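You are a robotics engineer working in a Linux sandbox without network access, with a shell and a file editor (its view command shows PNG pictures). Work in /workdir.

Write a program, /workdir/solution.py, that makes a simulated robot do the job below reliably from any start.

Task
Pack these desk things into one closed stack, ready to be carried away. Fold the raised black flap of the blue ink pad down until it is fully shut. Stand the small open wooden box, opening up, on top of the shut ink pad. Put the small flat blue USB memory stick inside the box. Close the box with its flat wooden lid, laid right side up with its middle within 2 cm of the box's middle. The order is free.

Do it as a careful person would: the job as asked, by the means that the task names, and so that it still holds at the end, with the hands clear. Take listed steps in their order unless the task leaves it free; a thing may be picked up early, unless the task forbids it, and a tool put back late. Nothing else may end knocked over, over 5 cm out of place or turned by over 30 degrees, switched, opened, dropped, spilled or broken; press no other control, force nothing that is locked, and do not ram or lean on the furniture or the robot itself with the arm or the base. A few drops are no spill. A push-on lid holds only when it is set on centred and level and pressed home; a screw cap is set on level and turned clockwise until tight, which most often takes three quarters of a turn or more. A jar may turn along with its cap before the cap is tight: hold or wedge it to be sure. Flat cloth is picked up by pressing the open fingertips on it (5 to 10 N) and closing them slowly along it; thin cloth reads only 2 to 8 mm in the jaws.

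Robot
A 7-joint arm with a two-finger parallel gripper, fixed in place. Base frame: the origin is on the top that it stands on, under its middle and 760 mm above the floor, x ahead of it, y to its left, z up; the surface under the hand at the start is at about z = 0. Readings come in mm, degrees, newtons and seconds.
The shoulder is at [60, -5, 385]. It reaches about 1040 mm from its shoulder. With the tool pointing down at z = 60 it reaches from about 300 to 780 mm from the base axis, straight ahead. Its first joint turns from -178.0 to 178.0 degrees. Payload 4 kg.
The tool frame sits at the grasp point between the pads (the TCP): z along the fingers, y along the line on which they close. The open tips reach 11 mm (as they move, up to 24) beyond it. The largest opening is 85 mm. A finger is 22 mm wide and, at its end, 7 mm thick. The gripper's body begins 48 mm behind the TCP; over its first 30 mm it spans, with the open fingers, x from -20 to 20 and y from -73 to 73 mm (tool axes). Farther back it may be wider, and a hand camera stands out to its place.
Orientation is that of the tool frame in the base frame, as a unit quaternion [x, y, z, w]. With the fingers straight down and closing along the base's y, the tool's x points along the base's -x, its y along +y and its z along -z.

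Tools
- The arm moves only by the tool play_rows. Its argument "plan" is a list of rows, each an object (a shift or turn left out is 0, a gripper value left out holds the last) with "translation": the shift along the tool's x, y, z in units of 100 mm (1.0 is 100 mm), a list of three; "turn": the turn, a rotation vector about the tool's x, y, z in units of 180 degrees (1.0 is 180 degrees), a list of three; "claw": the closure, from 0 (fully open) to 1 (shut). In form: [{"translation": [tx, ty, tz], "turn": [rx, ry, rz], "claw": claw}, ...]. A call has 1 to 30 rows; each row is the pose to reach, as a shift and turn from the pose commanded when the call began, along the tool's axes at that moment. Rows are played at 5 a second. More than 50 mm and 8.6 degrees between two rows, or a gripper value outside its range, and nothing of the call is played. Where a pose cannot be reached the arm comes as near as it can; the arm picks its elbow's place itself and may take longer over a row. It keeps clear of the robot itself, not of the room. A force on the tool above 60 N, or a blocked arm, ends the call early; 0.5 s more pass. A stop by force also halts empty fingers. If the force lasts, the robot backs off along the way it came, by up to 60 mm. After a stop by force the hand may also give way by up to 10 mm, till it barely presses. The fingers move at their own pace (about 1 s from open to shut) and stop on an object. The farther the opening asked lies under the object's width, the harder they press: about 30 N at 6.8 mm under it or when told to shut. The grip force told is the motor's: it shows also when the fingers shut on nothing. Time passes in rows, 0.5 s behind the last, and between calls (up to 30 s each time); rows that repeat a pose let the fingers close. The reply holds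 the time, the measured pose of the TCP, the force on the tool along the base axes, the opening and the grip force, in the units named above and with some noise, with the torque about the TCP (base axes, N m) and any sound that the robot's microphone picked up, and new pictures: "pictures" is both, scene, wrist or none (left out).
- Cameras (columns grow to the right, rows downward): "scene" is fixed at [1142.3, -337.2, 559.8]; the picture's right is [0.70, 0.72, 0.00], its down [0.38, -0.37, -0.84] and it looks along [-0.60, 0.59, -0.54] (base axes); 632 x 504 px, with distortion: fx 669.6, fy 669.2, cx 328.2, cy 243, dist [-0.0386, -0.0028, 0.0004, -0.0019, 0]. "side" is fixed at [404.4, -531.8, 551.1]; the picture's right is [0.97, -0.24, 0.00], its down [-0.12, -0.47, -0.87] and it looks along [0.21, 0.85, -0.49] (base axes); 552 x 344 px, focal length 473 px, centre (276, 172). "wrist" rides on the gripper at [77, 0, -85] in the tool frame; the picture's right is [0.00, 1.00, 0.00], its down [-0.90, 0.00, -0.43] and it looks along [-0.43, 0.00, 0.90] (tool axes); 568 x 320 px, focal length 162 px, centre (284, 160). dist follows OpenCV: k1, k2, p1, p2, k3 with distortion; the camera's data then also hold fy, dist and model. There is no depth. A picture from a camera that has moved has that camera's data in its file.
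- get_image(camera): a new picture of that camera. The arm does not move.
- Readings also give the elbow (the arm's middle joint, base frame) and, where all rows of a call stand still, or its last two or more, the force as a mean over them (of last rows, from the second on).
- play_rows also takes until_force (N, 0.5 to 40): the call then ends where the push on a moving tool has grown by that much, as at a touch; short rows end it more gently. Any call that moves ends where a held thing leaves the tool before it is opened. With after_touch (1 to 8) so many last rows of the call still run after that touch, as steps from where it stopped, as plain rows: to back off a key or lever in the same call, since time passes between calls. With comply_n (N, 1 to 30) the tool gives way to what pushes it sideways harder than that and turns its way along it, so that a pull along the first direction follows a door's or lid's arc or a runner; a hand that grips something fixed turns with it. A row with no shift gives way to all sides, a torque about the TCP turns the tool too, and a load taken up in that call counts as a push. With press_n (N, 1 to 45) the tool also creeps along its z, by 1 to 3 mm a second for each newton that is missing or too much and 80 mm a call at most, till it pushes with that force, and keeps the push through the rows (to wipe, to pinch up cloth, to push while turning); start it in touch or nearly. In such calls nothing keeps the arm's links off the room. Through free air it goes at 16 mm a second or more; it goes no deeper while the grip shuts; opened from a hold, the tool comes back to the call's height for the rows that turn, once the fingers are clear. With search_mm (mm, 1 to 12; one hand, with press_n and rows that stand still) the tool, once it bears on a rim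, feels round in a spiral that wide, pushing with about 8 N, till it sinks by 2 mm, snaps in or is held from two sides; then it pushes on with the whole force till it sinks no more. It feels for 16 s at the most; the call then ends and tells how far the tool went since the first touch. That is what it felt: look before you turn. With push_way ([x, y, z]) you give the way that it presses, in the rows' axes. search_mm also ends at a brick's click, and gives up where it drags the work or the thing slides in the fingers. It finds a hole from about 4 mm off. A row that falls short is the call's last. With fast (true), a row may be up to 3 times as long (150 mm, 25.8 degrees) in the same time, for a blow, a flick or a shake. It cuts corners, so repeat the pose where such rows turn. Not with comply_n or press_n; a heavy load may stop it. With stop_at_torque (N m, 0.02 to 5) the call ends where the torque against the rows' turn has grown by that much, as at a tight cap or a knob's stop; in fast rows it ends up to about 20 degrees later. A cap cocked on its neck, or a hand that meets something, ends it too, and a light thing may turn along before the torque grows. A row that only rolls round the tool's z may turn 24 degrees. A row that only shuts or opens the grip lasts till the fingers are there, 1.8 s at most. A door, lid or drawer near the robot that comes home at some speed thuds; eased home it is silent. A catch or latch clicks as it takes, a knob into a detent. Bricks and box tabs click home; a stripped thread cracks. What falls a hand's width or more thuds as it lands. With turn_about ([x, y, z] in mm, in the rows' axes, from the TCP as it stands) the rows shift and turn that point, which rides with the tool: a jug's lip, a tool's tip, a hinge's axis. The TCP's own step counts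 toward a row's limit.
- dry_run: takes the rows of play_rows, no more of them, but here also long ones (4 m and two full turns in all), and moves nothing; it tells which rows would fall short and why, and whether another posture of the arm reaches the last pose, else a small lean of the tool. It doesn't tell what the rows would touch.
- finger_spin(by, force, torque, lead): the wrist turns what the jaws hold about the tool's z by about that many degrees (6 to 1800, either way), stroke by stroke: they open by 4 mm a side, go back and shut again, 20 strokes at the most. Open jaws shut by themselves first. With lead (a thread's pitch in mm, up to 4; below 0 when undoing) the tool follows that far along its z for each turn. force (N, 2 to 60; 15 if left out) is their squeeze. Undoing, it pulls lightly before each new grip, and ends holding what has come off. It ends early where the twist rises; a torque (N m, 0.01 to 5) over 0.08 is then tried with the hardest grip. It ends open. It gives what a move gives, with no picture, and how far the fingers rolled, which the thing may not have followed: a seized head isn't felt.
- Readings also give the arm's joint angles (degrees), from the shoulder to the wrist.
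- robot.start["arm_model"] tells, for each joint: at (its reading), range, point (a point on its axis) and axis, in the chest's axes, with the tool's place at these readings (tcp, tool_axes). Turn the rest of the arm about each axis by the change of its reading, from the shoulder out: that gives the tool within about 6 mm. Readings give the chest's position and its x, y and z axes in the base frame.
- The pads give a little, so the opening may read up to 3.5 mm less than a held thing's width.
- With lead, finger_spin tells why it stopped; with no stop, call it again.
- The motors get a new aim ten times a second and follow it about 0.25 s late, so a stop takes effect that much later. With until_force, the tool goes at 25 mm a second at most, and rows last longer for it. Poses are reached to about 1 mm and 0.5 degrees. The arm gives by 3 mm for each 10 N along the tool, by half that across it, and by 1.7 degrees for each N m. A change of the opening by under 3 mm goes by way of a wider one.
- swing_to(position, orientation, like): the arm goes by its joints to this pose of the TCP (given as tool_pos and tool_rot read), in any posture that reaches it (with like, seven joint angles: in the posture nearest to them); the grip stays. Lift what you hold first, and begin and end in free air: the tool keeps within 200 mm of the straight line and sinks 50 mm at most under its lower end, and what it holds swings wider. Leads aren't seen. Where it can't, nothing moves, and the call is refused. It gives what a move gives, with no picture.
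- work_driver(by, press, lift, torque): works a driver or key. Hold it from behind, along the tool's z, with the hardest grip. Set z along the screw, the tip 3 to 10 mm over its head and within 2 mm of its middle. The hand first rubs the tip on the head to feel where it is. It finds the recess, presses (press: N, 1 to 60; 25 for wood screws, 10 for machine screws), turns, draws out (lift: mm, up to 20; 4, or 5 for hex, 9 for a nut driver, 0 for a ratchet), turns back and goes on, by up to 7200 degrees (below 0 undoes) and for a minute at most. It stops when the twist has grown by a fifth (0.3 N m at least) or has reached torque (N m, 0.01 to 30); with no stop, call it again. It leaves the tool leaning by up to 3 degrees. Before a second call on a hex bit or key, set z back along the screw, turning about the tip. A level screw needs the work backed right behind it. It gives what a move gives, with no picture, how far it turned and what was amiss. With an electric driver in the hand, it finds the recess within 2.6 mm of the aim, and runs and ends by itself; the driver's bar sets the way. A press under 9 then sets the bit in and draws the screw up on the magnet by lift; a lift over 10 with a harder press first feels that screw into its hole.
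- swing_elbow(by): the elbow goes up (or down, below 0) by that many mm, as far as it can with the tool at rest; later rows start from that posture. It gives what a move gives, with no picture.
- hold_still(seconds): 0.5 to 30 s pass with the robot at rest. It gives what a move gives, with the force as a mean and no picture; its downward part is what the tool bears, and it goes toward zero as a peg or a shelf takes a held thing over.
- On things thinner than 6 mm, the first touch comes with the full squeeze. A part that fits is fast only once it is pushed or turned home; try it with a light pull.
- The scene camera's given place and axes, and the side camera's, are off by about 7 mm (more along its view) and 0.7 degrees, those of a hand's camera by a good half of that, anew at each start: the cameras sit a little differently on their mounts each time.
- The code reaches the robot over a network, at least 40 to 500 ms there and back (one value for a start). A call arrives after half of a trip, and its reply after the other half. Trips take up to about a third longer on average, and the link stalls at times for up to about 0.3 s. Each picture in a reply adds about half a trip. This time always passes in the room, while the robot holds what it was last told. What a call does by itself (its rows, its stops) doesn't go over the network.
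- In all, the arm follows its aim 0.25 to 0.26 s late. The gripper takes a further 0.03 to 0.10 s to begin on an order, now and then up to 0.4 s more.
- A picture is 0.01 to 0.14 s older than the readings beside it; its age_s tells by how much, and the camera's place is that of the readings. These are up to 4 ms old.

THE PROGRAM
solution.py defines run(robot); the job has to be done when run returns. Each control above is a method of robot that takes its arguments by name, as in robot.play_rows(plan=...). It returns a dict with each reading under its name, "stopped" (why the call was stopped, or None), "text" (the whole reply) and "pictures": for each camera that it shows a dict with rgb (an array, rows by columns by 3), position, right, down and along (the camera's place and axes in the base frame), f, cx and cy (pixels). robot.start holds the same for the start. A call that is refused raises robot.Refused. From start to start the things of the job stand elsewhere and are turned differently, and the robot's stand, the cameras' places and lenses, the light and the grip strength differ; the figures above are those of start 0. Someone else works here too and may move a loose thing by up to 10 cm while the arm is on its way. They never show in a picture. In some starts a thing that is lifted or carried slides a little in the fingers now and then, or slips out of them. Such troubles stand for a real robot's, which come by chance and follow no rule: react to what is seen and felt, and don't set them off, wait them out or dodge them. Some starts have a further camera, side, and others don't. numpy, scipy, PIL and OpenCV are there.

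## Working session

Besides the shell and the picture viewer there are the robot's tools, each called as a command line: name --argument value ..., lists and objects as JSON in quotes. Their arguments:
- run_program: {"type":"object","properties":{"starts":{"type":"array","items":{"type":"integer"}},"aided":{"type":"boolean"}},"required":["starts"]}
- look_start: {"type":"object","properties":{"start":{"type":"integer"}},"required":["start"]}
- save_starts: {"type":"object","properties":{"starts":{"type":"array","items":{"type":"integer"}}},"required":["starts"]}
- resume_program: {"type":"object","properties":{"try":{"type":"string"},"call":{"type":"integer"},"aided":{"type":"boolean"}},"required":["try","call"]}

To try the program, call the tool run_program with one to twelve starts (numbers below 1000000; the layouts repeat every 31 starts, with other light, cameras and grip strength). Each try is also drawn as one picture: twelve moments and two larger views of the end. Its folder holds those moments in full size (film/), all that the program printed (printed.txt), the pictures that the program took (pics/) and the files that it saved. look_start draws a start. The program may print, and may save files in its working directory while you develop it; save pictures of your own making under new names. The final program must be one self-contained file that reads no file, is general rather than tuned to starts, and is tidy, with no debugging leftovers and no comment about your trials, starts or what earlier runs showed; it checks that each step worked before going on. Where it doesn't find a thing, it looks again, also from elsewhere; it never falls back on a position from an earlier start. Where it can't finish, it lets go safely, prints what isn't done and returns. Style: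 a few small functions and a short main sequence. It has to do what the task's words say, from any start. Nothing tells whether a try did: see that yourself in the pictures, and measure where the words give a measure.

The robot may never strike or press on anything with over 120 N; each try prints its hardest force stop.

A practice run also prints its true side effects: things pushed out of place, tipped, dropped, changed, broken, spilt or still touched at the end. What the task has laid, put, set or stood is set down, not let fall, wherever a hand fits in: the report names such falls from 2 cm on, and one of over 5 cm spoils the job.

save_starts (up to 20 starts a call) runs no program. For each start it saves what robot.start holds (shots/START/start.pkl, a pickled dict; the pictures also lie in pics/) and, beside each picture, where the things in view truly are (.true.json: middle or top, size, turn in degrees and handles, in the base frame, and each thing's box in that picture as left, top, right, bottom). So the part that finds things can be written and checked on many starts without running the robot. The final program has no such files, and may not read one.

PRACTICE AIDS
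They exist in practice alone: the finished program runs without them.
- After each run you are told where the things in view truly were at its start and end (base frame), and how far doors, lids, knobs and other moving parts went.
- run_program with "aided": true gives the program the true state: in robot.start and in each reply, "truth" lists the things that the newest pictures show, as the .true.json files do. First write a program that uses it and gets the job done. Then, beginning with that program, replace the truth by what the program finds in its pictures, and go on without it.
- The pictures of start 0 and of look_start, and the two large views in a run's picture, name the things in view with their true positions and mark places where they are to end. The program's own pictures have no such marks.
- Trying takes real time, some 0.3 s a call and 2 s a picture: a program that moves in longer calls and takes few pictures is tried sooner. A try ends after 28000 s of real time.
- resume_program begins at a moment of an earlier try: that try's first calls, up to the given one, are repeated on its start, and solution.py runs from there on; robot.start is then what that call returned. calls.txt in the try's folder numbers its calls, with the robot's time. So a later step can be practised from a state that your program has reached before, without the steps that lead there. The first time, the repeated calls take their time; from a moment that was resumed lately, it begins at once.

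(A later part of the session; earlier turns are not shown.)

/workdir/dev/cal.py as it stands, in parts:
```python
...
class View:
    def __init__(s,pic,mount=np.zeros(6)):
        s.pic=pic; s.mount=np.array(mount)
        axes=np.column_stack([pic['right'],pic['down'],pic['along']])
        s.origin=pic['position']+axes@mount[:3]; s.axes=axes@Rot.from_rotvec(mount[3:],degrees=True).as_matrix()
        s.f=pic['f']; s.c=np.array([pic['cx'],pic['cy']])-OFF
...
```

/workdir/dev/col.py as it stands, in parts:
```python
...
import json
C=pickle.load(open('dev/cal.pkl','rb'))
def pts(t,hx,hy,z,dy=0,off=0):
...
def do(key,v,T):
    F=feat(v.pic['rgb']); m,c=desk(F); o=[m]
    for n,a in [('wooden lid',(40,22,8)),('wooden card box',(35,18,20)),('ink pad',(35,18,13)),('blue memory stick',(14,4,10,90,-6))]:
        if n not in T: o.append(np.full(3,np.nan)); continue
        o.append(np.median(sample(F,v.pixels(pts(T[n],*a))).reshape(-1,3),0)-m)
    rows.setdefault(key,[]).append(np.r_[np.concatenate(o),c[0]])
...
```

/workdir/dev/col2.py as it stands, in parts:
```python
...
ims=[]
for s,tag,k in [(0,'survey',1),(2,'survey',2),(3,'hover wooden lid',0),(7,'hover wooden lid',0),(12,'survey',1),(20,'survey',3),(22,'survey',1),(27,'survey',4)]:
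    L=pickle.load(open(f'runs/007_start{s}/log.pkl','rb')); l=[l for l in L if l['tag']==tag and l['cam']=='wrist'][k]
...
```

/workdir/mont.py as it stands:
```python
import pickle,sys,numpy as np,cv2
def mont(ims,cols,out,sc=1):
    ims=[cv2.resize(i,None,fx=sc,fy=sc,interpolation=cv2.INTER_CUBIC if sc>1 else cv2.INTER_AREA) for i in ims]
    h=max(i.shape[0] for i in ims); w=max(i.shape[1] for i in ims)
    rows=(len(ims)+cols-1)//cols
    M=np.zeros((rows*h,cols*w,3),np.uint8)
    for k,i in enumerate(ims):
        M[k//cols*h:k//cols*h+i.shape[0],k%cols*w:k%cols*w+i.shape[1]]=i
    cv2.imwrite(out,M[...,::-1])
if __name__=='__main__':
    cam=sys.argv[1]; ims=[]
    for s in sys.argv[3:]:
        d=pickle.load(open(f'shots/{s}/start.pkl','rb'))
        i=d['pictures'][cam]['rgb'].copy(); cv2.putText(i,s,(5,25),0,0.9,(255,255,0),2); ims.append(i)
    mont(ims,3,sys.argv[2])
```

View /workdir/v/a.png

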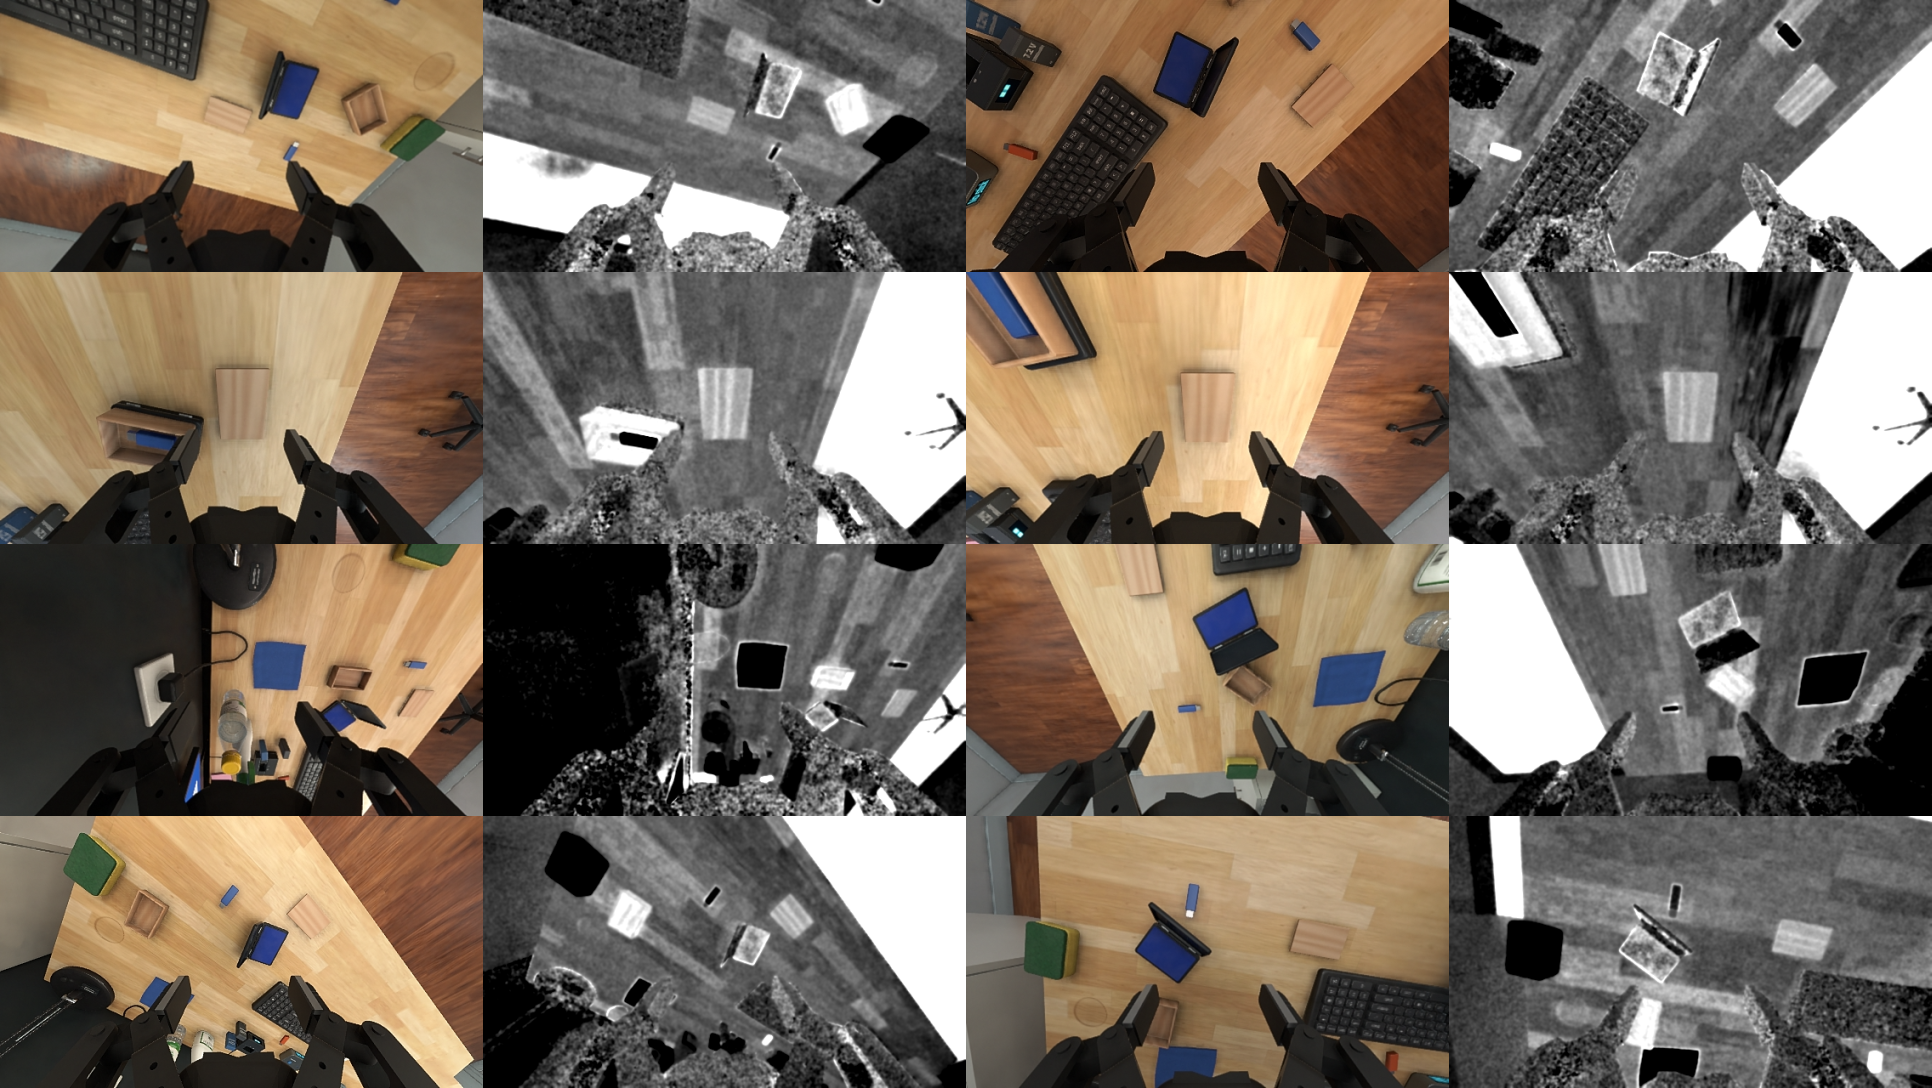

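```bash
cd /workdir
cat > dev/see.py <<'E'
from collections import namedtuple

import cv2
import numpy as np
from scipy.optimize import least_squares
from scipy.spatial.transform import Rotation

UP = np.array([0.0, 0.0, 1.0])

# Colours as (brightness, pinkness, yellowness) relative to the desk: mean and spread.
COLOURS = {
    "desk": ((0.0, 0.0, 0.0), (0.25, 0.018, 0.05)),
    "pale wood": ((0.0, 0.045, -0.07), (0.25, 0.02, 0.03)),
    "dark wood": ((-0.4, 0.09, -0.03), (0.35, 0.03, 0.05)),
    "ink": ((-0.95, 0.03, -1.04), (0.4, 0.07, 0.15)),
    "blue": ((-0.5, -0.12, -0.68), (0.45, 0.09, 0.15)),
    "black": ((-1.5, 0.0, -0.3), (0.5, 0.1, 0.12)),
}

# outlines: rectangles (half length, half width, height, wall); the first is the thing's top.
Kind = namedtuple("Kind", "name colour outlines")
OPEN_PAD = Kind("open ink pad", "ink", [(48.5, 29.7, 13, 0)])
PAD = Kind("shut ink pad", "black", [(54, 35, 16, 0), (55, 36, 2, 1)])
BOX = Kind("box", "dark wood", [(48.7, 30.3, 24, 0), (45.2, 27, 24, 0), (49, 31, 0.5, 1), (45, 27, 4, -1)])
STICK = Kind("memory stick", "blue", [(22.3, 9.2, 9.5, 0), (22.5, 9.5, 1, 1)])
LID = Kind("lid", "pale wood", [(48.5, 30.5, 8, 0), (48.7, 30.7, 3.3, 1)])

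Pose = namedtuple("Pose", "at axes")


def turn(degrees):
    """Rotation matrices of rotation vectors given in degrees."""
    return Rotation.from_rotvec(degrees, degrees=True).as_matrix()


def sample(image, pixels):
    flat = pixels.reshape(-1, pixels.shape[-2], 2).astype(np.float32)
    return cv2.remap(image, flat, None, cv2.INTER_LINEAR).reshape(pixels.shape[:-1] + image.shape[2:])


def grid(middle, half, step):
    x, y = np.meshgrid(*[np.arange(-half, half + step / 2, step)] * 2)
    return middle + np.stack([x, y, 0 * x], -1)


class Camera:
    def __init__(self, picture, mount=np.zeros(6)):
        axes = np.column_stack([picture["right"], picture["down"], picture["along"]])
        self.origin = picture["position"] + axes @ mount[:3]
        self.axes = axes @ turn(mount[3:])
        self.focal = picture["f"]
        self.centre = np.array([picture["cx"], picture["cy"]]) - 0.5

    def pixels(self, points):
        local = (points - self.origin) @ self.axes
        return local[..., :2] / np.maximum(local[..., 2:], 1) * self.focal + self.centre

    def on_plane(self, pixels, height):
        rays = np.c_[(pixels - self.centre) / self.focal, np.ones(len(pixels))] @ self.axes.T
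        return self.origin + rays * (height - self.origin[2]) / rays[:, 2:]


def tones(rgb):
    red, green, blue = np.moveaxis(np.log(cv2.GaussianBlur(rgb.astype(np.float32), (0, 0), 0.7) + 8), -1, 0)
    tone = np.dstack([green, red - green - (green - blue) / 2, green - blue])
    wood = (green > np.median(green) - 0.1) & (green - blue > 0.15) & (red > green - 0.05)
    return tone - np.median(tone[wood], axis=0)


class View(Camera):
    def __init__(self, picture, mount=np.zeros(6), opening=None):
        super().__init__(picture, mount)
        self.tone = tones(picture["rgb"])
        odds = {name: np.exp(-0.5 * (((self.tone - mean) / spread) ** 2).sum(-1)) / np.prod(spread)
                for name, (mean, spread) in COLOURS.items()}
        total = sum(odds.values()) + 5
        self.colour = {name: np.float32(odd / total) for name, odd in odds.items()}
        self.clear = np.ones(total.shape, np.float32)
        if opening is not None:
            half = opening / 2
            for side in (-1, 1):
                corners = np.array([(12, half, tip_reach(opening) + 2), (-12, half - 1, tip_reach(opening) + 2), (-12, half - 1, -45), (20, 0, -45), (20, 75, -45), (20, 75, -35), (12, half + 9, tip_reach(opening) + 2)]) * (1, side, 1)
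                cv2.fillPoly(self.clear, [np.int32(self.hand_pixels(corners, mount))], 0)
        shade = np.dstack([np.exp(self.tone[..., 0] / 2) * 2, self.tone[..., 1] * PW, self.tone[..., 2] * YW])
        self.slopes = [np.gradient(shade, axis=axis) * self.clear[..., None] for axis in (1, 0)]

    def hand_pixels(self, pts, mount):
        c = Camera(dict(position=np.array([77, 0, -85.]), right=[0, 1, 0], down=[-.902, 0, -.431], along=[-.431, 0, .902], f=self.focal, cx=self.centre[0] + .5, cy=self.centre[1] + .5), mount)
        return c.pixels(pts)
PW, YW = 3, 1.5

def tip_reach(opening):
    return np.sqrt(57.15 ** 2 - (opening / 2 - 4.9) ** 2) - 32.6


def candidates(kind, views, near, radius, count=3, step=2.0):
    """Level poses at the height of near whose top has the kind's colour while its surroundings don't."""
    length, width, top, _ = kind.outlines[0]
    points = grid(near + UP * top, radius + 70, step)
    seen = [sample(view.clear, view.pixels(points)) for view in views]
    vote = sum(clear * (2 * sample(view.colour[kind.colour], view.pixels(points)) - 1) for view, clear in zip(views, seen))
    vote = vote / (sum(seen) + 0.2)
    yaws = np.arange(0, 180, 6)
    scores = []
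    for yaw in yaws:
        x, y, _ = np.moveaxis(abs(grid(0, 72, step) @ turn(UP * yaw)), -1, 0)
        outside = np.maximum(x - length, y - width)
        inner, ring = outside < 0, (outside > 3) & (outside < 13)
        scores.append(cv2.filter2D(vote, -1, inner / inner.sum() - ring / ring.sum()) / 2)
    best, which = np.max(scores, 0), np.argmax(scores, 0)
    best[np.linalg.norm(points[..., :2] - near[:2], axis=-1) > radius] = -1
    found = []
    for _ in range(count):
        cell = np.unravel_index(best.argmax(), best.shape)
        found.append((best[cell], Pose(points[cell] - UP * top, turn(UP * yaws[which[cell]]))))
        best[np.linalg.norm(points - points[cell], axis=-1) < 30] = -1
    return found


def edges(kind):
    """Points along every edge of the kind's outlines, and the normal of the wall that shows that edge."""
    points, normals = [], []
    along = np.linspace(-0.85, 0.85, 12)
    for length, width, height, wall in kind.outlines:
        for x, y in (1, 0), (-1, 0), (0, 1), (0, -1):
            points.append(np.c_[(x + y * along) * length, (y + x * along) * width, np.full(len(along), height)])
            normals.append((x * wall, y * wall, wall == 0))
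    return np.array(points), np.array(normals, float)


def contrast(kind, view, at, axes):
    """For many poses, how strongly each edge of the kind shows in the view."""
    points, normals = edges(kind)
    world = np.einsum("nij,epj->nepi", axes, points) + at[:, None, None]
    facing = (np.einsum("nij,ej->nei", axes, normals) * (view.origin - world[:, :, 0])).sum(-1)
    pixels = view.pixels(world)
    run = pixels[:, :, -1] - pixels[:, :, 0]
    run /= np.linalg.norm(run, axis=-1, keepdims=True) + 1e-6
    dx, dy = (sample(slope, pixels).reshape(*pixels.shape[:2], 2, -1, 3).mean(3) for slope in view.slopes)
    across = dx * run[..., 1, None, None] - dy * run[..., 0, None, None]
    return np.log1p(np.linalg.norm(across, axis=-1) / SAT).mean(-1) * np.clip(facing / 20, 0, 1)
SAT = 0.04

def fit(kind, views, pose, spread, size=300):
    """Shifts and turns the pose (spread: mm and degrees in its own axes) until its edges match the views."""
    random = np.random.default_rng(0)
    mean, cover = np.zeros(6), np.diag(np.square(spread, dtype=float))
    for _ in range(12):
        steps = random.multivariate_normal(mean, cover, size)
        at, axes = pose.at + steps[:, :3] @ pose.axes.T, pose.axes @ turn(steps[:, 3:])
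        score = sum(contrast(kind, view, at, axes).sum(1) for view in views) / len(views)
        elite = steps[np.argsort(-score)[:size // 10]]
        mean, cover = elite.mean(0), 0.25 * cover + 0.75 * np.cov(elite.T)
    best = score.argmax()
    return score[best], Pose(at[best], axes[best])
E
cat > dev/data.py <<'E'
import sys; sys.path[:0]=['dev','.']
import pickle,glob,time,json
from see import *
from mont import mont
np.set_printoptions(precision=2,suppress=True,linewidth=200)
C=pickle.load(open('dev/cal.pkl','rb'))
NAME={OPEN_PAD.name:'ink pad',PAD.name:'ink pad',BOX.name:'wooden card box',STICK.name:'blue memory stick',LID.name:'wooden lid'}
HZ={'ink pad':6.5,'wooden card box':12,'blue memory stick':5,'wooden lid':4}
def true(kind,T):
    t=T[NAME[kind.name]]; at=np.array(t['centre'],float); at[2]-=HZ[t['name']]; R=turn(UP*(t['yaw']+90*(kind is STICK)))
    if kind is STICK: at=at-6*R[:,0]
    return Pose(at,R),t['tilt']
def wrap(a,p=360): return (a+p/2)%p-p/2
def err(pose,tp):
    d=tp.axes.T@pose.axes
    return np.r_[(pose.at-tp.at)@tp.axes,wrap(np.degrees(np.arctan2(d[1,0],d[0,0])),180),np.degrees(np.arccos(np.clip(d[2,2],-1,1)))]
def runs():
    for f in C:
        L=[l for l in pickle.load(open(f,'rb')) if l['cam']=='wrist']
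        yield int(f.split('start')[1].split('/')[0]),L,C[f][:6]
def view(l,m): return View(l['pic'],m,l['opening'])
def draw(l,v,items,sc=1,clear=False):
    im=l['pic']['rgb'].copy()
    if clear: im[v.clear<.5]=im[v.clear<.5]//2+np.uint8([100,0,0])
    im=cv2.resize(im,None,fx=sc,fy=sc,interpolation=cv2.INTER_CUBIC)
    for kind,pose,col in items:
        P,N=edges(kind)
        for p,n in zip(P,N):
            w=p@pose.axes.T+pose.at
            if (pose.axes@n)@(v.origin-w[0])>0:
                for u in (v.pixels(w)+.5)*sc-.5: cv2.circle(im,tuple(np.int32(np.round(np.clip(u,-1e4,1e4)*16))),8,col,-1,cv2.LINE_AA,4)
    return im
E
cat > dev/ev1.py <<'E'
from data import *
ims=[]
for s,L,m in runs():
    S=[l for l in L if l['tag']=='survey'][1:]; t=time.time(); V=[view(l,m) for l in S]; T=S[-1]['truth']; h=T['ink pad']['foot_top_z'][0]
    mid=np.mean([l['p'] for l in S],0); mid[2]=h; o=[]
    for k in (OPEN_PAD,BOX,STICK,LID):
        c=candidates(k,V,mid,330); tp,_=true(k,T); sc,p=fit(k,V,c[0][1],(3,3,0,0,0,3))
        o.append('%.2f/%.2f %s %.1f'%(c[0][0],c[1][0],err(p,tp)[[0,1,3]].round(1),sc))
    print(s,' | '.join(o),'%.1fs'%(time.time()-t))
    if s in(0,7):
        for tag in ('pad','hover wooden card box','lift blue memory stick'):
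            l=[l for l in L if l['tag']==tag][0]; ims.append(draw(l,view(l,m),[],1,True))
mont(ims,3,'v/a.png')
E
python dev/ev1.py
```

```text
0 0.90/0.49 [-1.  -0.1  0.2] 7.9 | 0.52/0.40 [-0.2  1.9  0.2] 7.0 | 0.78/0.24 [-1.1  0.8 -1.2] 11.3 | 0.68/0.35 [-0.8 -1.7  0.1] 5.1 7.4s
1 0.90/0.48 [0.6 0.4 0.1] 8.5 | 0.55/0.49 [0.5 1.6 0.1] 12.9 | 0.74/0.48 [ 0.2  0.3 -1.7] 11.9 | 0.65/0.44 [-0.7 -0.7  0.3] 7.4 7.5s
10 0.90/0.47 [0.5 0.  0.5] 8.0 | 0.49/0.47 [-0.7 -1.4  0.3] 6.7 | 0.38/0.24 [321.6  85.4 -86.7] 4.0 | 0.65/0.40 [-1.7 -1.8  0.4] 5.0 7.4s
12 0.89/0.48 [ 0.8  0.5 -0.6] 6.9 | 0.50/0.36 [-0.3 -0.4  1.2] 14.8 | 0.74/0.48 [-0.1  0.4  0.8] 11.8 | 0.64/0.37 [-1.  -1.1  0.7] 6.7 7.3s
2 0.90/0.48 [ 0.3  0.  -0.3] 8.7 | 0.60/0.38 [ 1.1 -0.1  0.1] 8.4 | 0.82/0.46 [-0.1  1.1 -1.3] 12.3 | 0.71/0.39 [ 0.8 -1.4  0.2] 7.4 7.6s
20 0.89/0.48 [ 0.3  0.3 -0.3] 8.5 | 0.58/0.46 [-0.9 -1.3 -0.3] 13.5 | 0.74/0.47 [-0.7 -0.1 -0.6] 12.0 | 0.69/0.41 [-0.6 -1.3  0.2] 6.4 7.4s
22 0.89/0.47 [-0.6  0.3 -0.3] 9.0 | 0.63/0.42 [-0.8  0.4 -0.1] 13.4 | 0.77/0.52 [ 0.2 -0.1 -0.2] 11.0 | 0.56/0.38 [-1.2 -0.9  0.4] 6.9 6.1s
24 0.76/0.42 [ 0.5 -0.8  0.2] 7.5 | 0.62/0.42 [ 1.7 -0.4  0.4] 12.9 | 0.76/0.46 [-0.5  0.6  0. ] 12.3 | 0.56/0.39 [-1.3 -1.4 -0.5] 6.4 6.2s
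27 0.91/0.48 [ 0.7 -0.8 -0.5] 8.7 | 0.61/0.41 [ 0.1 -0.6 -0.4] 11.7 | 0.72/0.53 [ 0.   1.2 -0.2] 11.9 | 0.70/0.36 [ 0.1 -0.4 -0.1] 6.4 6.3s
3 0.83/0.44 [ 0.  -1.2  0. ] 7.9 | 0.65/0.40 [ 0.4  1.9 -0.4] 13.7 | 0.78/0.30 [-0.2  1.2 -1.7] 11.9 | 0.64/0.36 [-1.9 -1.3 -0.2] 6.0 7.2s
6 0.90/0.49 [-0.4 -1.5  0.6] 8.5 | 0.63/0.47 [1.9 0.3 0.5] 12.8 | 0.74/0.47 [0.9 0.5 0.3] 11.8 | 0.61/0.35 [-0.7 -0.5 -1.2] 6.1 7.7s
7 0.91/0.49 [2.  0.7 0.2] 8.3 | 0.51/0.48 [19.  -6.6 89.9] 6.5 | 0.76/0.40 [ 0.2 -0.7 -0.4] 11.8 | 0.53/0.38 [-0.3 -1.   0.3] 6.5 7.4s
```

View /workdir/v/a.png

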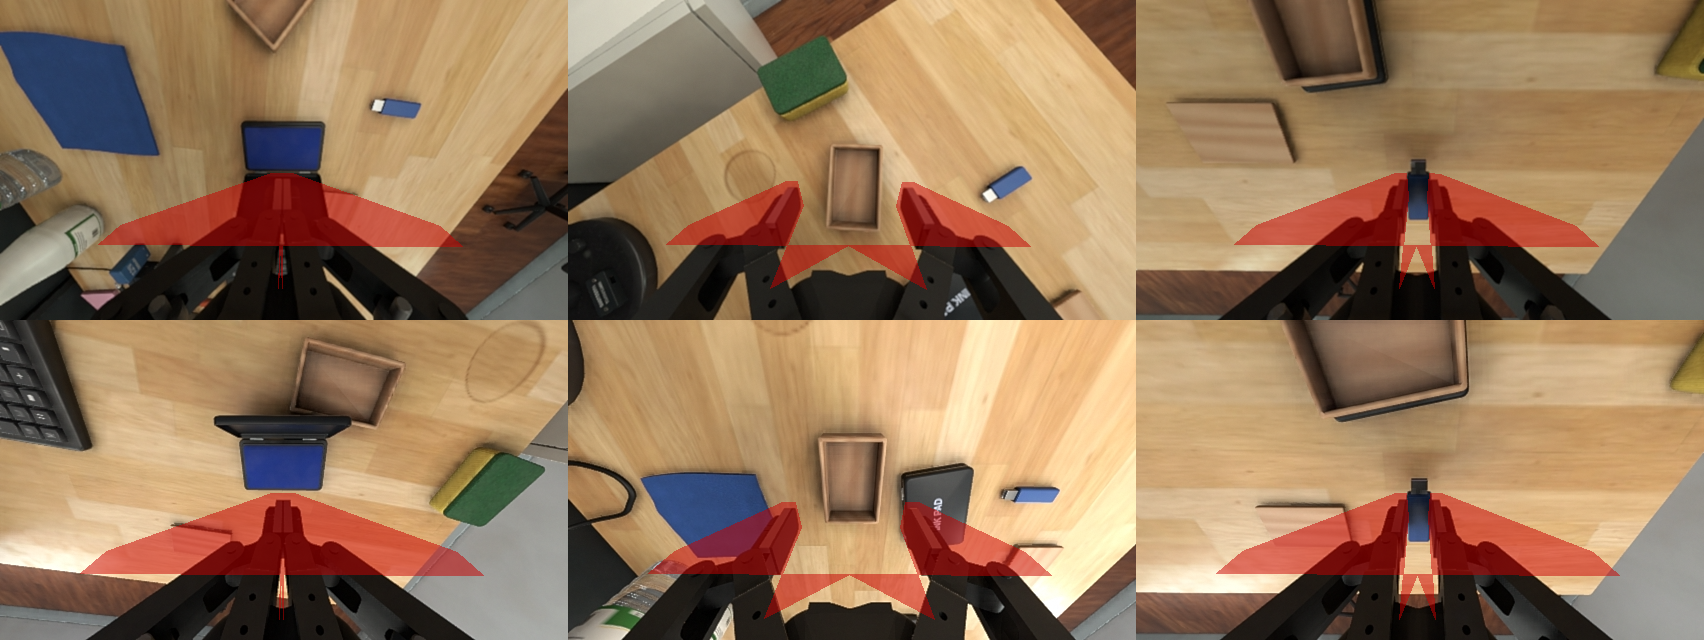

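```bash
cd /workdir && python - <<'E'
s=open('dev/see.py').read()
a=s.index('class View(Camera):'); 
s=s[:a]+'''def tip_reach(opening):
    return np.sqrt(57.15 ** 2 - (opening / 2 - 4.9) ** 2) - 32.6


class View(Camera):
    def __init__(self, picture, mount=np.zeros(6), hand=None, opening=None):
        super().__init__(picture, mount)
        tone = tones(picture["rgb"])
        odds = {name: np.exp(-0.5 * (((tone - np.float32(mean)) / np.float32(spread)) ** 2).sum(-1)) / float(np.prod(spread))
                for name, (mean, spread) in COLOURS.items()}
        total = sum(odds.values()) + OTHER
        self.colour = {name: odd / total for name, odd in odds.items()}
        self.clear = np.ones_like(total)
        if hand is not None:
            gap, tip = opening / 2 - 1, tip_reach(opening) + 2
            finger = np.array([(12, gap + 10, tip), (12, gap, tip), (-12, gap, tip), (-12, gap, -35),
                               (-12, 0, -35), (-12, 0, -60), (20, 80, -60), (16, 45 + gap / 2, -25)])
            for side in (-1, 1):
                cv2.fillPoly(self.clear, [np.int32(self.pixels(hand.at + (finger * (1, side, 1)) @ hand.axes.T))], 0)
        shade = np.dstack([np.exp(tone[..., 0] / 2) * 2, tone[..., 1] * PW, tone[..., 2] * YW])
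        self.slopes = [np.gradient(shade, axis=axis) * self.clear[..., None] for axis in (1, 0)]
PW, YW, OTHER = 3, 1.5, 5


def candidates(kind, views, near, radius, count=3, step=2.5):
    """Level poses at the height of near whose top has the kind's colour while its surroundings don't."""
    length, width, top, _ = kind.outlines[0]
    points = grid(near + UP * top * 0.7, radius + 70, step)
    seen, vote = 0.2, 0.1
    for view in views:
        pixels = view.pixels(points)
        clear = sample(view.clear, pixels)
        seen, vote = seen + clear, vote + clear * sample(sum(view.colour[c] for c in kind.colours), pixels)
    vote = vote / seen
    yaws = np.arange(0, 180, 6)
    scores = []
    for yaw in yaws:
        x, y, _ = np.moveaxis(abs(grid(0, 75, step) @ turn(UP * yaw)), -1, 0)
        outside = np.maximum(x - length, y - width)
        inner, ring = outside < 0, (outside > 4) & (outside < 16)
        scores.append(cv2.filter2D(vote, -1, np.float32(inner / inner.sum() - ring / ring.sum())))
    best, which = np.max(scores, 0), np.argmax(scores, 0)
    best[np.linalg.norm(points[..., :2] - near[:2], axis=-1) > radius] = -1
    found = []
    for _ in range(count):
        cell = np.unravel_index(best.argmax(), best.shape)
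        found.append((best[cell], Pose(np.r_[points[cell][:2], near[2]], turn(UP * yaws[which[cell]]))))
        best[np.linalg.norm(points - points[cell], axis=-1) < 30] = -1
    return found


def edges(kind):
    """Points along every edge of the kind's outlines, and the normal of the wall that shows that edge."""
    points, normals = [], []
    along = np.linspace(-0.85, 0.85, 12)
    for length, width, height, wall in kind.outlines:
        for x, y in (1, 0), (-1, 0), (0, 1), (0, -1):
            points.append(np.c_[(x + y * along) * length, (y + x * along) * width, np.full(len(along), height)])
            normals.append((x * wall, y * wall, wall == 0))
    return np.array(points), np.array(normals, float)


def contrast(kind, view, at, axes):
    """For many poses, how strongly each edge of the kind shows in the view."""
    points, normals = edges(kind)
    world = points @ axes.transpose(0, 2, 1)[:, None] + at[:, None, None]
    facing = (normals @ axes.transpose(0, 2, 1) * (view.origin - world[:, :, 0])).sum(-1)
    pixels = view.pixels(world)
    run = pixels[:, :, -1] - pixels[:, :, 0]
    run /= np.linalg.norm(run, axis=-1, keepdims=True) + 1e-6
    dx, dy = (sample(slope, pixels).reshape(*pixels.shape[:2], 2, -1, 3).mean(3) for slope in view.slopes)
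    across = dx * run[..., 1, None, None] - dy * run[..., 0, None, None]
    return np.log1p(np.linalg.norm(across, axis=-1) / SAT).mean(-1) * np.clip(facing / 20, 0, 1)
SAT = 0.04

def fit(kind, views, pose, spread, rounds=14):
    """Shifts and turns the pose (spread: mm and degrees in its own axes) until its edges match the views."""
    random = np.random.default_rng(0)
    steps = random.normal(0, spread, (1200, 6))
    for done in range(rounds):
        at, axes = pose.at + steps[:, :3] @ pose.axes.T, pose.axes @ turn(steps[:, 3:])
        score = sum(contrast(kind, view, at, axes).sum(1) for view in views) / len(views)
        elite = steps[np.argsort(-score)[:20]]
        a, b, c = elite[random.integers(20, size=(3, 180))]
        steps = np.r_[elite, a + (b - c) / 3 + random.normal(0, spread, (180, 6)) * 0.25 * 0.8 ** done]
    best = score.argmax()
    return score[best], Pose(at[best], axes[best])
'''
s=s.replace('"name colour outlines"','"name colours outlines"').replace('"ink", [','["ink"], [').replace('"black", [','["black"], [').replace('"dark wood", [','["dark wood", "pale wood"], [').replace('"blue", [','["blue"], [').replace('"lid", "pale wood", [','"lid", ["pale wood"], [')
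s=s.replace('''    "ink": (''','''    "floor": ((-0.8, 0.3, 0.05), (0.4, 0.08, 0.1)),
    "ink": (''')
open('dev/see.py','w').write(s)
d=open('dev/data.py').read().replace("View(l['pic'],m,l['opening'])","View(l['pic'],m,Pose(l['p'],l['R']),l['opening'])"); open('dev/data.py','w').write(d)
E
cat > dev/ev2.py <<'E'
from data import *
ims=[]; R={}
for s,L,m in runs():
    for l in L:
        w=l['tag'].split()[0]; nm=l['tag'][len(w)+1:]; ks=[]
        if w=='pad': ks=[OPEN_PAD]
        if w=='shut': ks=[PAD]
        if w in('hover','at','lift','after'): ks=[k for k in (BOX,STICK,LID) if NAME[k.name]==nm]
        if w=='beside': ks=[PAD if 'box' in nm else BOX]
        for k in ks:
            tp,tilt=true(k,l['truth'])
            if tilt>1.5: continue
            v=view(l,m); st=Pose(tp.at+[2,-2,0],tp.axes@turn(UP*2)); sc,p=fit(k,[v],st,(3,3,0,0,0,3))
            sg=np.sign(tp.axes[:,0]@l['R'][:,0]); e=err(p,tp)
            R.setdefault((k.name,w+(' '+nm[-5:] if w=='beside' else '')),[]).append(np.r_[e[:2],e[:2]*sg,e[3],sc,s])
    if s in(0,7):
        for tag in ('pad','hover wooden card box','lift blue memory stick'):
            l=[l for l in L if l['tag']==tag][0]; ims.append(draw(l,view(l,m),[],1,True))
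for k,r in R.items():
    r=np.array(r); print(k,len(r),'own',np.median(r[:,:2],0),r[:,:2].std(0),'tool',np.median(r[:,2:5],0),r[:,2:5].std(0),'max',abs(r[:,2:5]).max(0),'score %.1f %.1f'%(r[:,5].min(),r[:,5].max()))
mont(ims,3,'v/a.png')
E
python dev/ev1.py; python dev/ev2.py
```

```text
0 0.91/0.51 [-0.7  0.3  0.4] 7.9 | 0.70/0.48 [159.4 253.6  33.9] 7.7 | 0.84/0.46 [-1.1  0.8 -1.2] 11.3 | 0.68/0.35 [-0.7 -1.7  0.2] 5.1 5.3s
1 0.90/0.50 [0.5 0.6 0. ] 8.5 | 0.74/0.58 [ 13.8 262.   13.3] 9.5 | 0.83/0.51 [ 0.3  0.3 -1.7] 11.9 | 0.69/0.45 [-0.7 -0.7  0.3] 7.4 5.3s
10 0.90/0.49 [0.6 0.1 0.3] 8.1 | 0.74/0.59 [-210.9 -314.5   12.9] 6.6 | 0.29/0.29 [-306.8  130.5   12.9] 0.5 | 0.71/0.42 [-1.7 -1.8  0.4] 5.1 5.5s
12 0.90/0.49 [ 0.7  0.5 -0.3] 7.4 | 0.63/0.54 [245.7 -60.1 -88.9] 7.3 | 0.80/0.51 [-0.1  0.4  0.9] 11.8 | 0.64/0.39 [-0.9 -1.1  0.7] 6.7 5.3s
2 0.91/0.50 [ 0.2 -0.  -0.4] 8.7 | 0.80/0.65 [257.9  21.8 -73.9] 9.3 | 0.83/0.46 [-0.1  1.1 -1.3] 12.3 | 0.71/0.40 [ 0.8 -1.5  0.2] 7.5 5.3s
20 0.91/0.49 [ 0.2  0.3 -0.3] 8.5 | 0.75/0.64 [-283.4   59.6  -49. ] 7.1 | 0.81/0.51 [-0.7 -0.1 -0.6] 12.0 | 0.70/0.45 [-0.6 -1.3  0. ] 6.5 5.2s
22 0.90/0.49 [-0.6  0.2 -0.3] 9.0 | 0.69/0.60 [-234.5  304.    87.1] 8.1 | 0.81/0.50 [ 0.3 -0.1 -0.1] 11.0 | 0.59/0.40 [-1.3 -0.9  0.5] 7.0 4.9s
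24 0.76/0.43 [ 0.4 -0.8  0.5] 7.5 | 0.64/0.62 [ 1.7 -0.4  0.4] 12.9 | 0.82/0.46 [-0.5  0.6  0.1] 12.3 | 0.58/0.40 [-1.3 -1.4 -0.4] 6.4 4.8s
27 0.91/0.50 [ 0.7 -0.8 -0.5] 8.7 | 0.75/0.62 [ 232.6 -255.2  -86. ] 7.2 | 0.78/0.51 [ 0.   1.2 -0.3] 11.9 | 0.70/0.38 [ 0.  -0.4  0.2] 6.3 4.5s
3 0.83/0.45 [ 0.  -1.2  0.1] 7.9 | 0.68/0.63 [  1.8 198.9  37.8] 7.8 | 0.85/0.53 [-0.2  1.2 -1.6] 11.9 | 0.65/0.37 [-1.8 -1.4  0. ] 6.0 4.6s
6 0.91/0.51 [-0.4 -1.4  0.7] 8.5 | 0.73/0.68 [-251.9    1.6  -33.1] 8.9 | 0.81/0.51 [0.9 0.5 0.3] 11.8 | 0.63/0.38 [-0.7 -0.5 -1.2] 6.1 5.2s
7 0.91/0.50 [2.1 0.7 0.2] 8.3 | 0.64/0.55 [-147.5 -256.1    0.6] 7.2 | 0.84/0.49 [ 0.2 -0.7 -0.5] 11.8 | 0.55/0.40 [-0.3 -0.9  0.2] 6.6 5.0s
('open ink pad', 'pad') 12 own [-0.16 -0.03] [0.68 0.45] tool [-0.36  0.03  0.1 ] [0.61 0.44 0.42] max [1.25 0.97 0.83] score 8.0 8.9
('shut ink pad', 'shut') 12 own [0.48 0.34] [1.09 1.71] tool [-0.03 -0.43  0.24] [1.19 1.89 0.46] max [3.94 5.83 1.47] score 7.1 10.4
('box', 'hover') 15 own [-0.33  0.46] [0.75 1.04] tool [ 0.55 -0.57  0.07] [0.54 0.98 0.37] max [1.39 2.71 0.8 ] score 12.7 17.4
('box', 'at') 15 own [-0.02  0.31] [0.54 0.61] tool [ 0.12 -0.22 -0.05] [0.52 0.62 0.27] max [1.01 1.1  0.72] score 11.0 16.8
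('box', 'lift') 14 own [0.03 0.03] [2.49 0.76] tool [ 0.02  0.3  -0.03] [2.48 0.74 0.53] max [9.3  1.41 1.23] score 10.0 16.7
('shut ink pad', 'beside d box') 15 own [0.28 1.05] [1.32 2.18] tool [ 0.23  1.05 -0.23] [1.33 2.37 0.79] max [4.7  6.46 3.18] score 4.7 10.4
('box', 'after') 11 own [0.56 0.15] [0.85 1.62] tool [ 0.03 -0.15  0.05] [0.97 1.62 0.32] max [1.66 3.89 0.73] score 14.6 18.9
('box', 'beside stick') 14 own [0.25 0.18] [0.66 0.71] tool [ 0.11 -0.25 -0.14] [0.72 0.7  0.3 ] max [1.53 1.65 0.82] score 9.7 17.6
('lid', 'hover') 17 own [-0.7  -0.51] [0.96 0.51] tool [-0.9   0.04 -0.11] [0.63 0.72 0.32] max [1.69 1.29 1.13] score 4.2 7.3
('lid', 'at') 17 own [ 0.11 -0.18] [1.39 0.61] tool [ 0.13 -0.04 -0.02] [1.41 0.64 0.29] max [5.61 1.12 0.86] score 4.1 6.0
('lid', 'lift') 16 own [ 0.33 -0.11] [2.45 0.55] tool [-0.36  0.05  0.01] [2.51 0.57 0.37] max [9.76 1.31 0.84] score 4.1 6.9
('box', 'beside n lid') 17 own [0.01 0.09] [2.42 0.73] tool [ 0.23 -0.03 -0.15] [2.38 0.76 0.91] max [9.78 1.96 2.9 ] score 6.9 16.4
('lid', 'after') 10 own [-0.34 -0.31] [3.67 0.51] tool [-0.11 -0.31  0.2 ] [3.35 0.55 0.52] max [9.85 1.21 1.28] score 5.0 7.5
```

View /workdir/v/a.png

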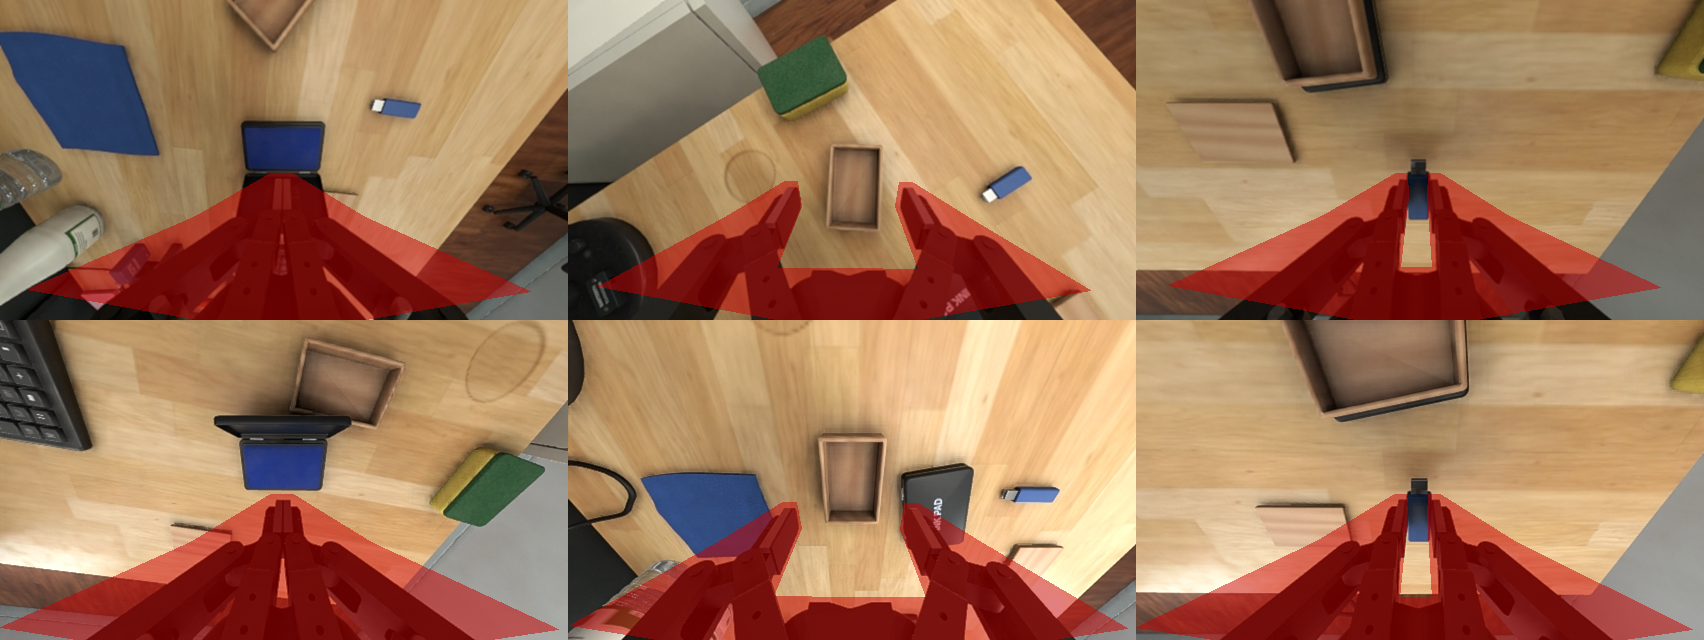

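```bash
cd /workdir && cat > dev/ev2.py <<'E'
from data import *
ims=[]; R={}
def crop(l,v,k,p,tp,txt):
    im=draw(l,v,[(k,p,(255,0,0))],3); c=np.int32(v.pixels(tp.at+UP*10)*3); im=np.pad(im,((250,250),(250,250),(0,0)))
    c=np.clip(c,0,[1704,960]); im=im[c[1]+30:c[1]+470,c[0]+30:c[0]+470].copy(); cv2.putText(im,txt,(4,18),0,.55,(255,255,0),2); return im
for s,L,m in runs():
    for l in L:
        w=l['tag'].split()[0]; nm=l['tag'][len(w)+1:]; ks=[]
        if w=='pad': ks=[OPEN_PAD]
        if w=='shut': ks=[PAD]
        if w in('hover','at','lift','after'): ks=[k for k in (BOX,STICK,LID) if NAME[k.name]==nm]
        if w=='beside': ks=[PAD if 'box' in nm else BOX]
        for k in ks:
            tp,tilt=true(k,l['truth'])
            if tilt>1.5: continue
            v=view(l,m); st=Pose(tp.at+[2,-2,0],tp.axes@turn(UP*2)); sc,p=fit(k,[v],st,(3,3,0,0,0,3))
            sg=np.sign(tp.axes[:,0]@l['R'][:,0]); e=err(p,tp)
            R.setdefault((k.name,w+(' '+nm[-5:] if w=='beside' else '')),[]).append(np.r_[e[:2],e[:2]*sg,e[3],sc,s])
            if np.hypot(*e[:2])>2.2: ims.append(crop(l,v,k,p,tp,'%d %s %s'%(s,w,e[:2].round(1))))
for k,r in R.items():
    r=np.array(r); print(k,len(r),'own',np.median(r[:,:2],0),'tool',np.median(r[:,2:5],0),r[:,2:5].std(0),'max',abs(r[:,2:5]).max(0),'score %.1f %.1f'%(r[:,5].min(),r[:,5].max()))
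print(len(ims)); mont(ims[:15],5,'v/a.png',.8)
E
sed -i 's/"memory stick"/"stick"/' dev/see.py; python dev/ev2.py | tail -7
```

```text
('box', 'beside stick') 14 own [0.25 0.18] tool [ 0.11 -0.25 -0.14] [0.72 0.7  0.3 ] max [1.53 1.65 0.82] score 9.7 17.6
('lid', 'hover') 17 own [-0.7  -0.51] tool [-0.9   0.04 -0.11] [0.63 0.72 0.32] max [1.69 1.29 1.13] score 4.2 7.3
('lid', 'at') 17 own [ 0.11 -0.18] tool [ 0.13 -0.04 -0.02] [1.41 0.64 0.29] max [5.61 1.12 0.86] score 4.1 6.0
('lid', 'lift') 16 own [ 0.33 -0.11] tool [-0.36  0.05  0.01] [2.51 0.57 0.37] max [9.76 1.31 0.84] score 4.1 6.9
('box', 'beside n lid') 17 own [0.01 0.09] tool [ 0.23 -0.03 -0.15] [2.38 0.76 0.91] max [9.78 1.96 2.9 ] score 6.9 16.4
('lid', 'after') 10 own [-0.34 -0.31] tool [-0.11 -0.31  0.2 ] [3.35 0.55 0.52] max [9.85 1.21 1.28] score 5.0 7.5
15
```

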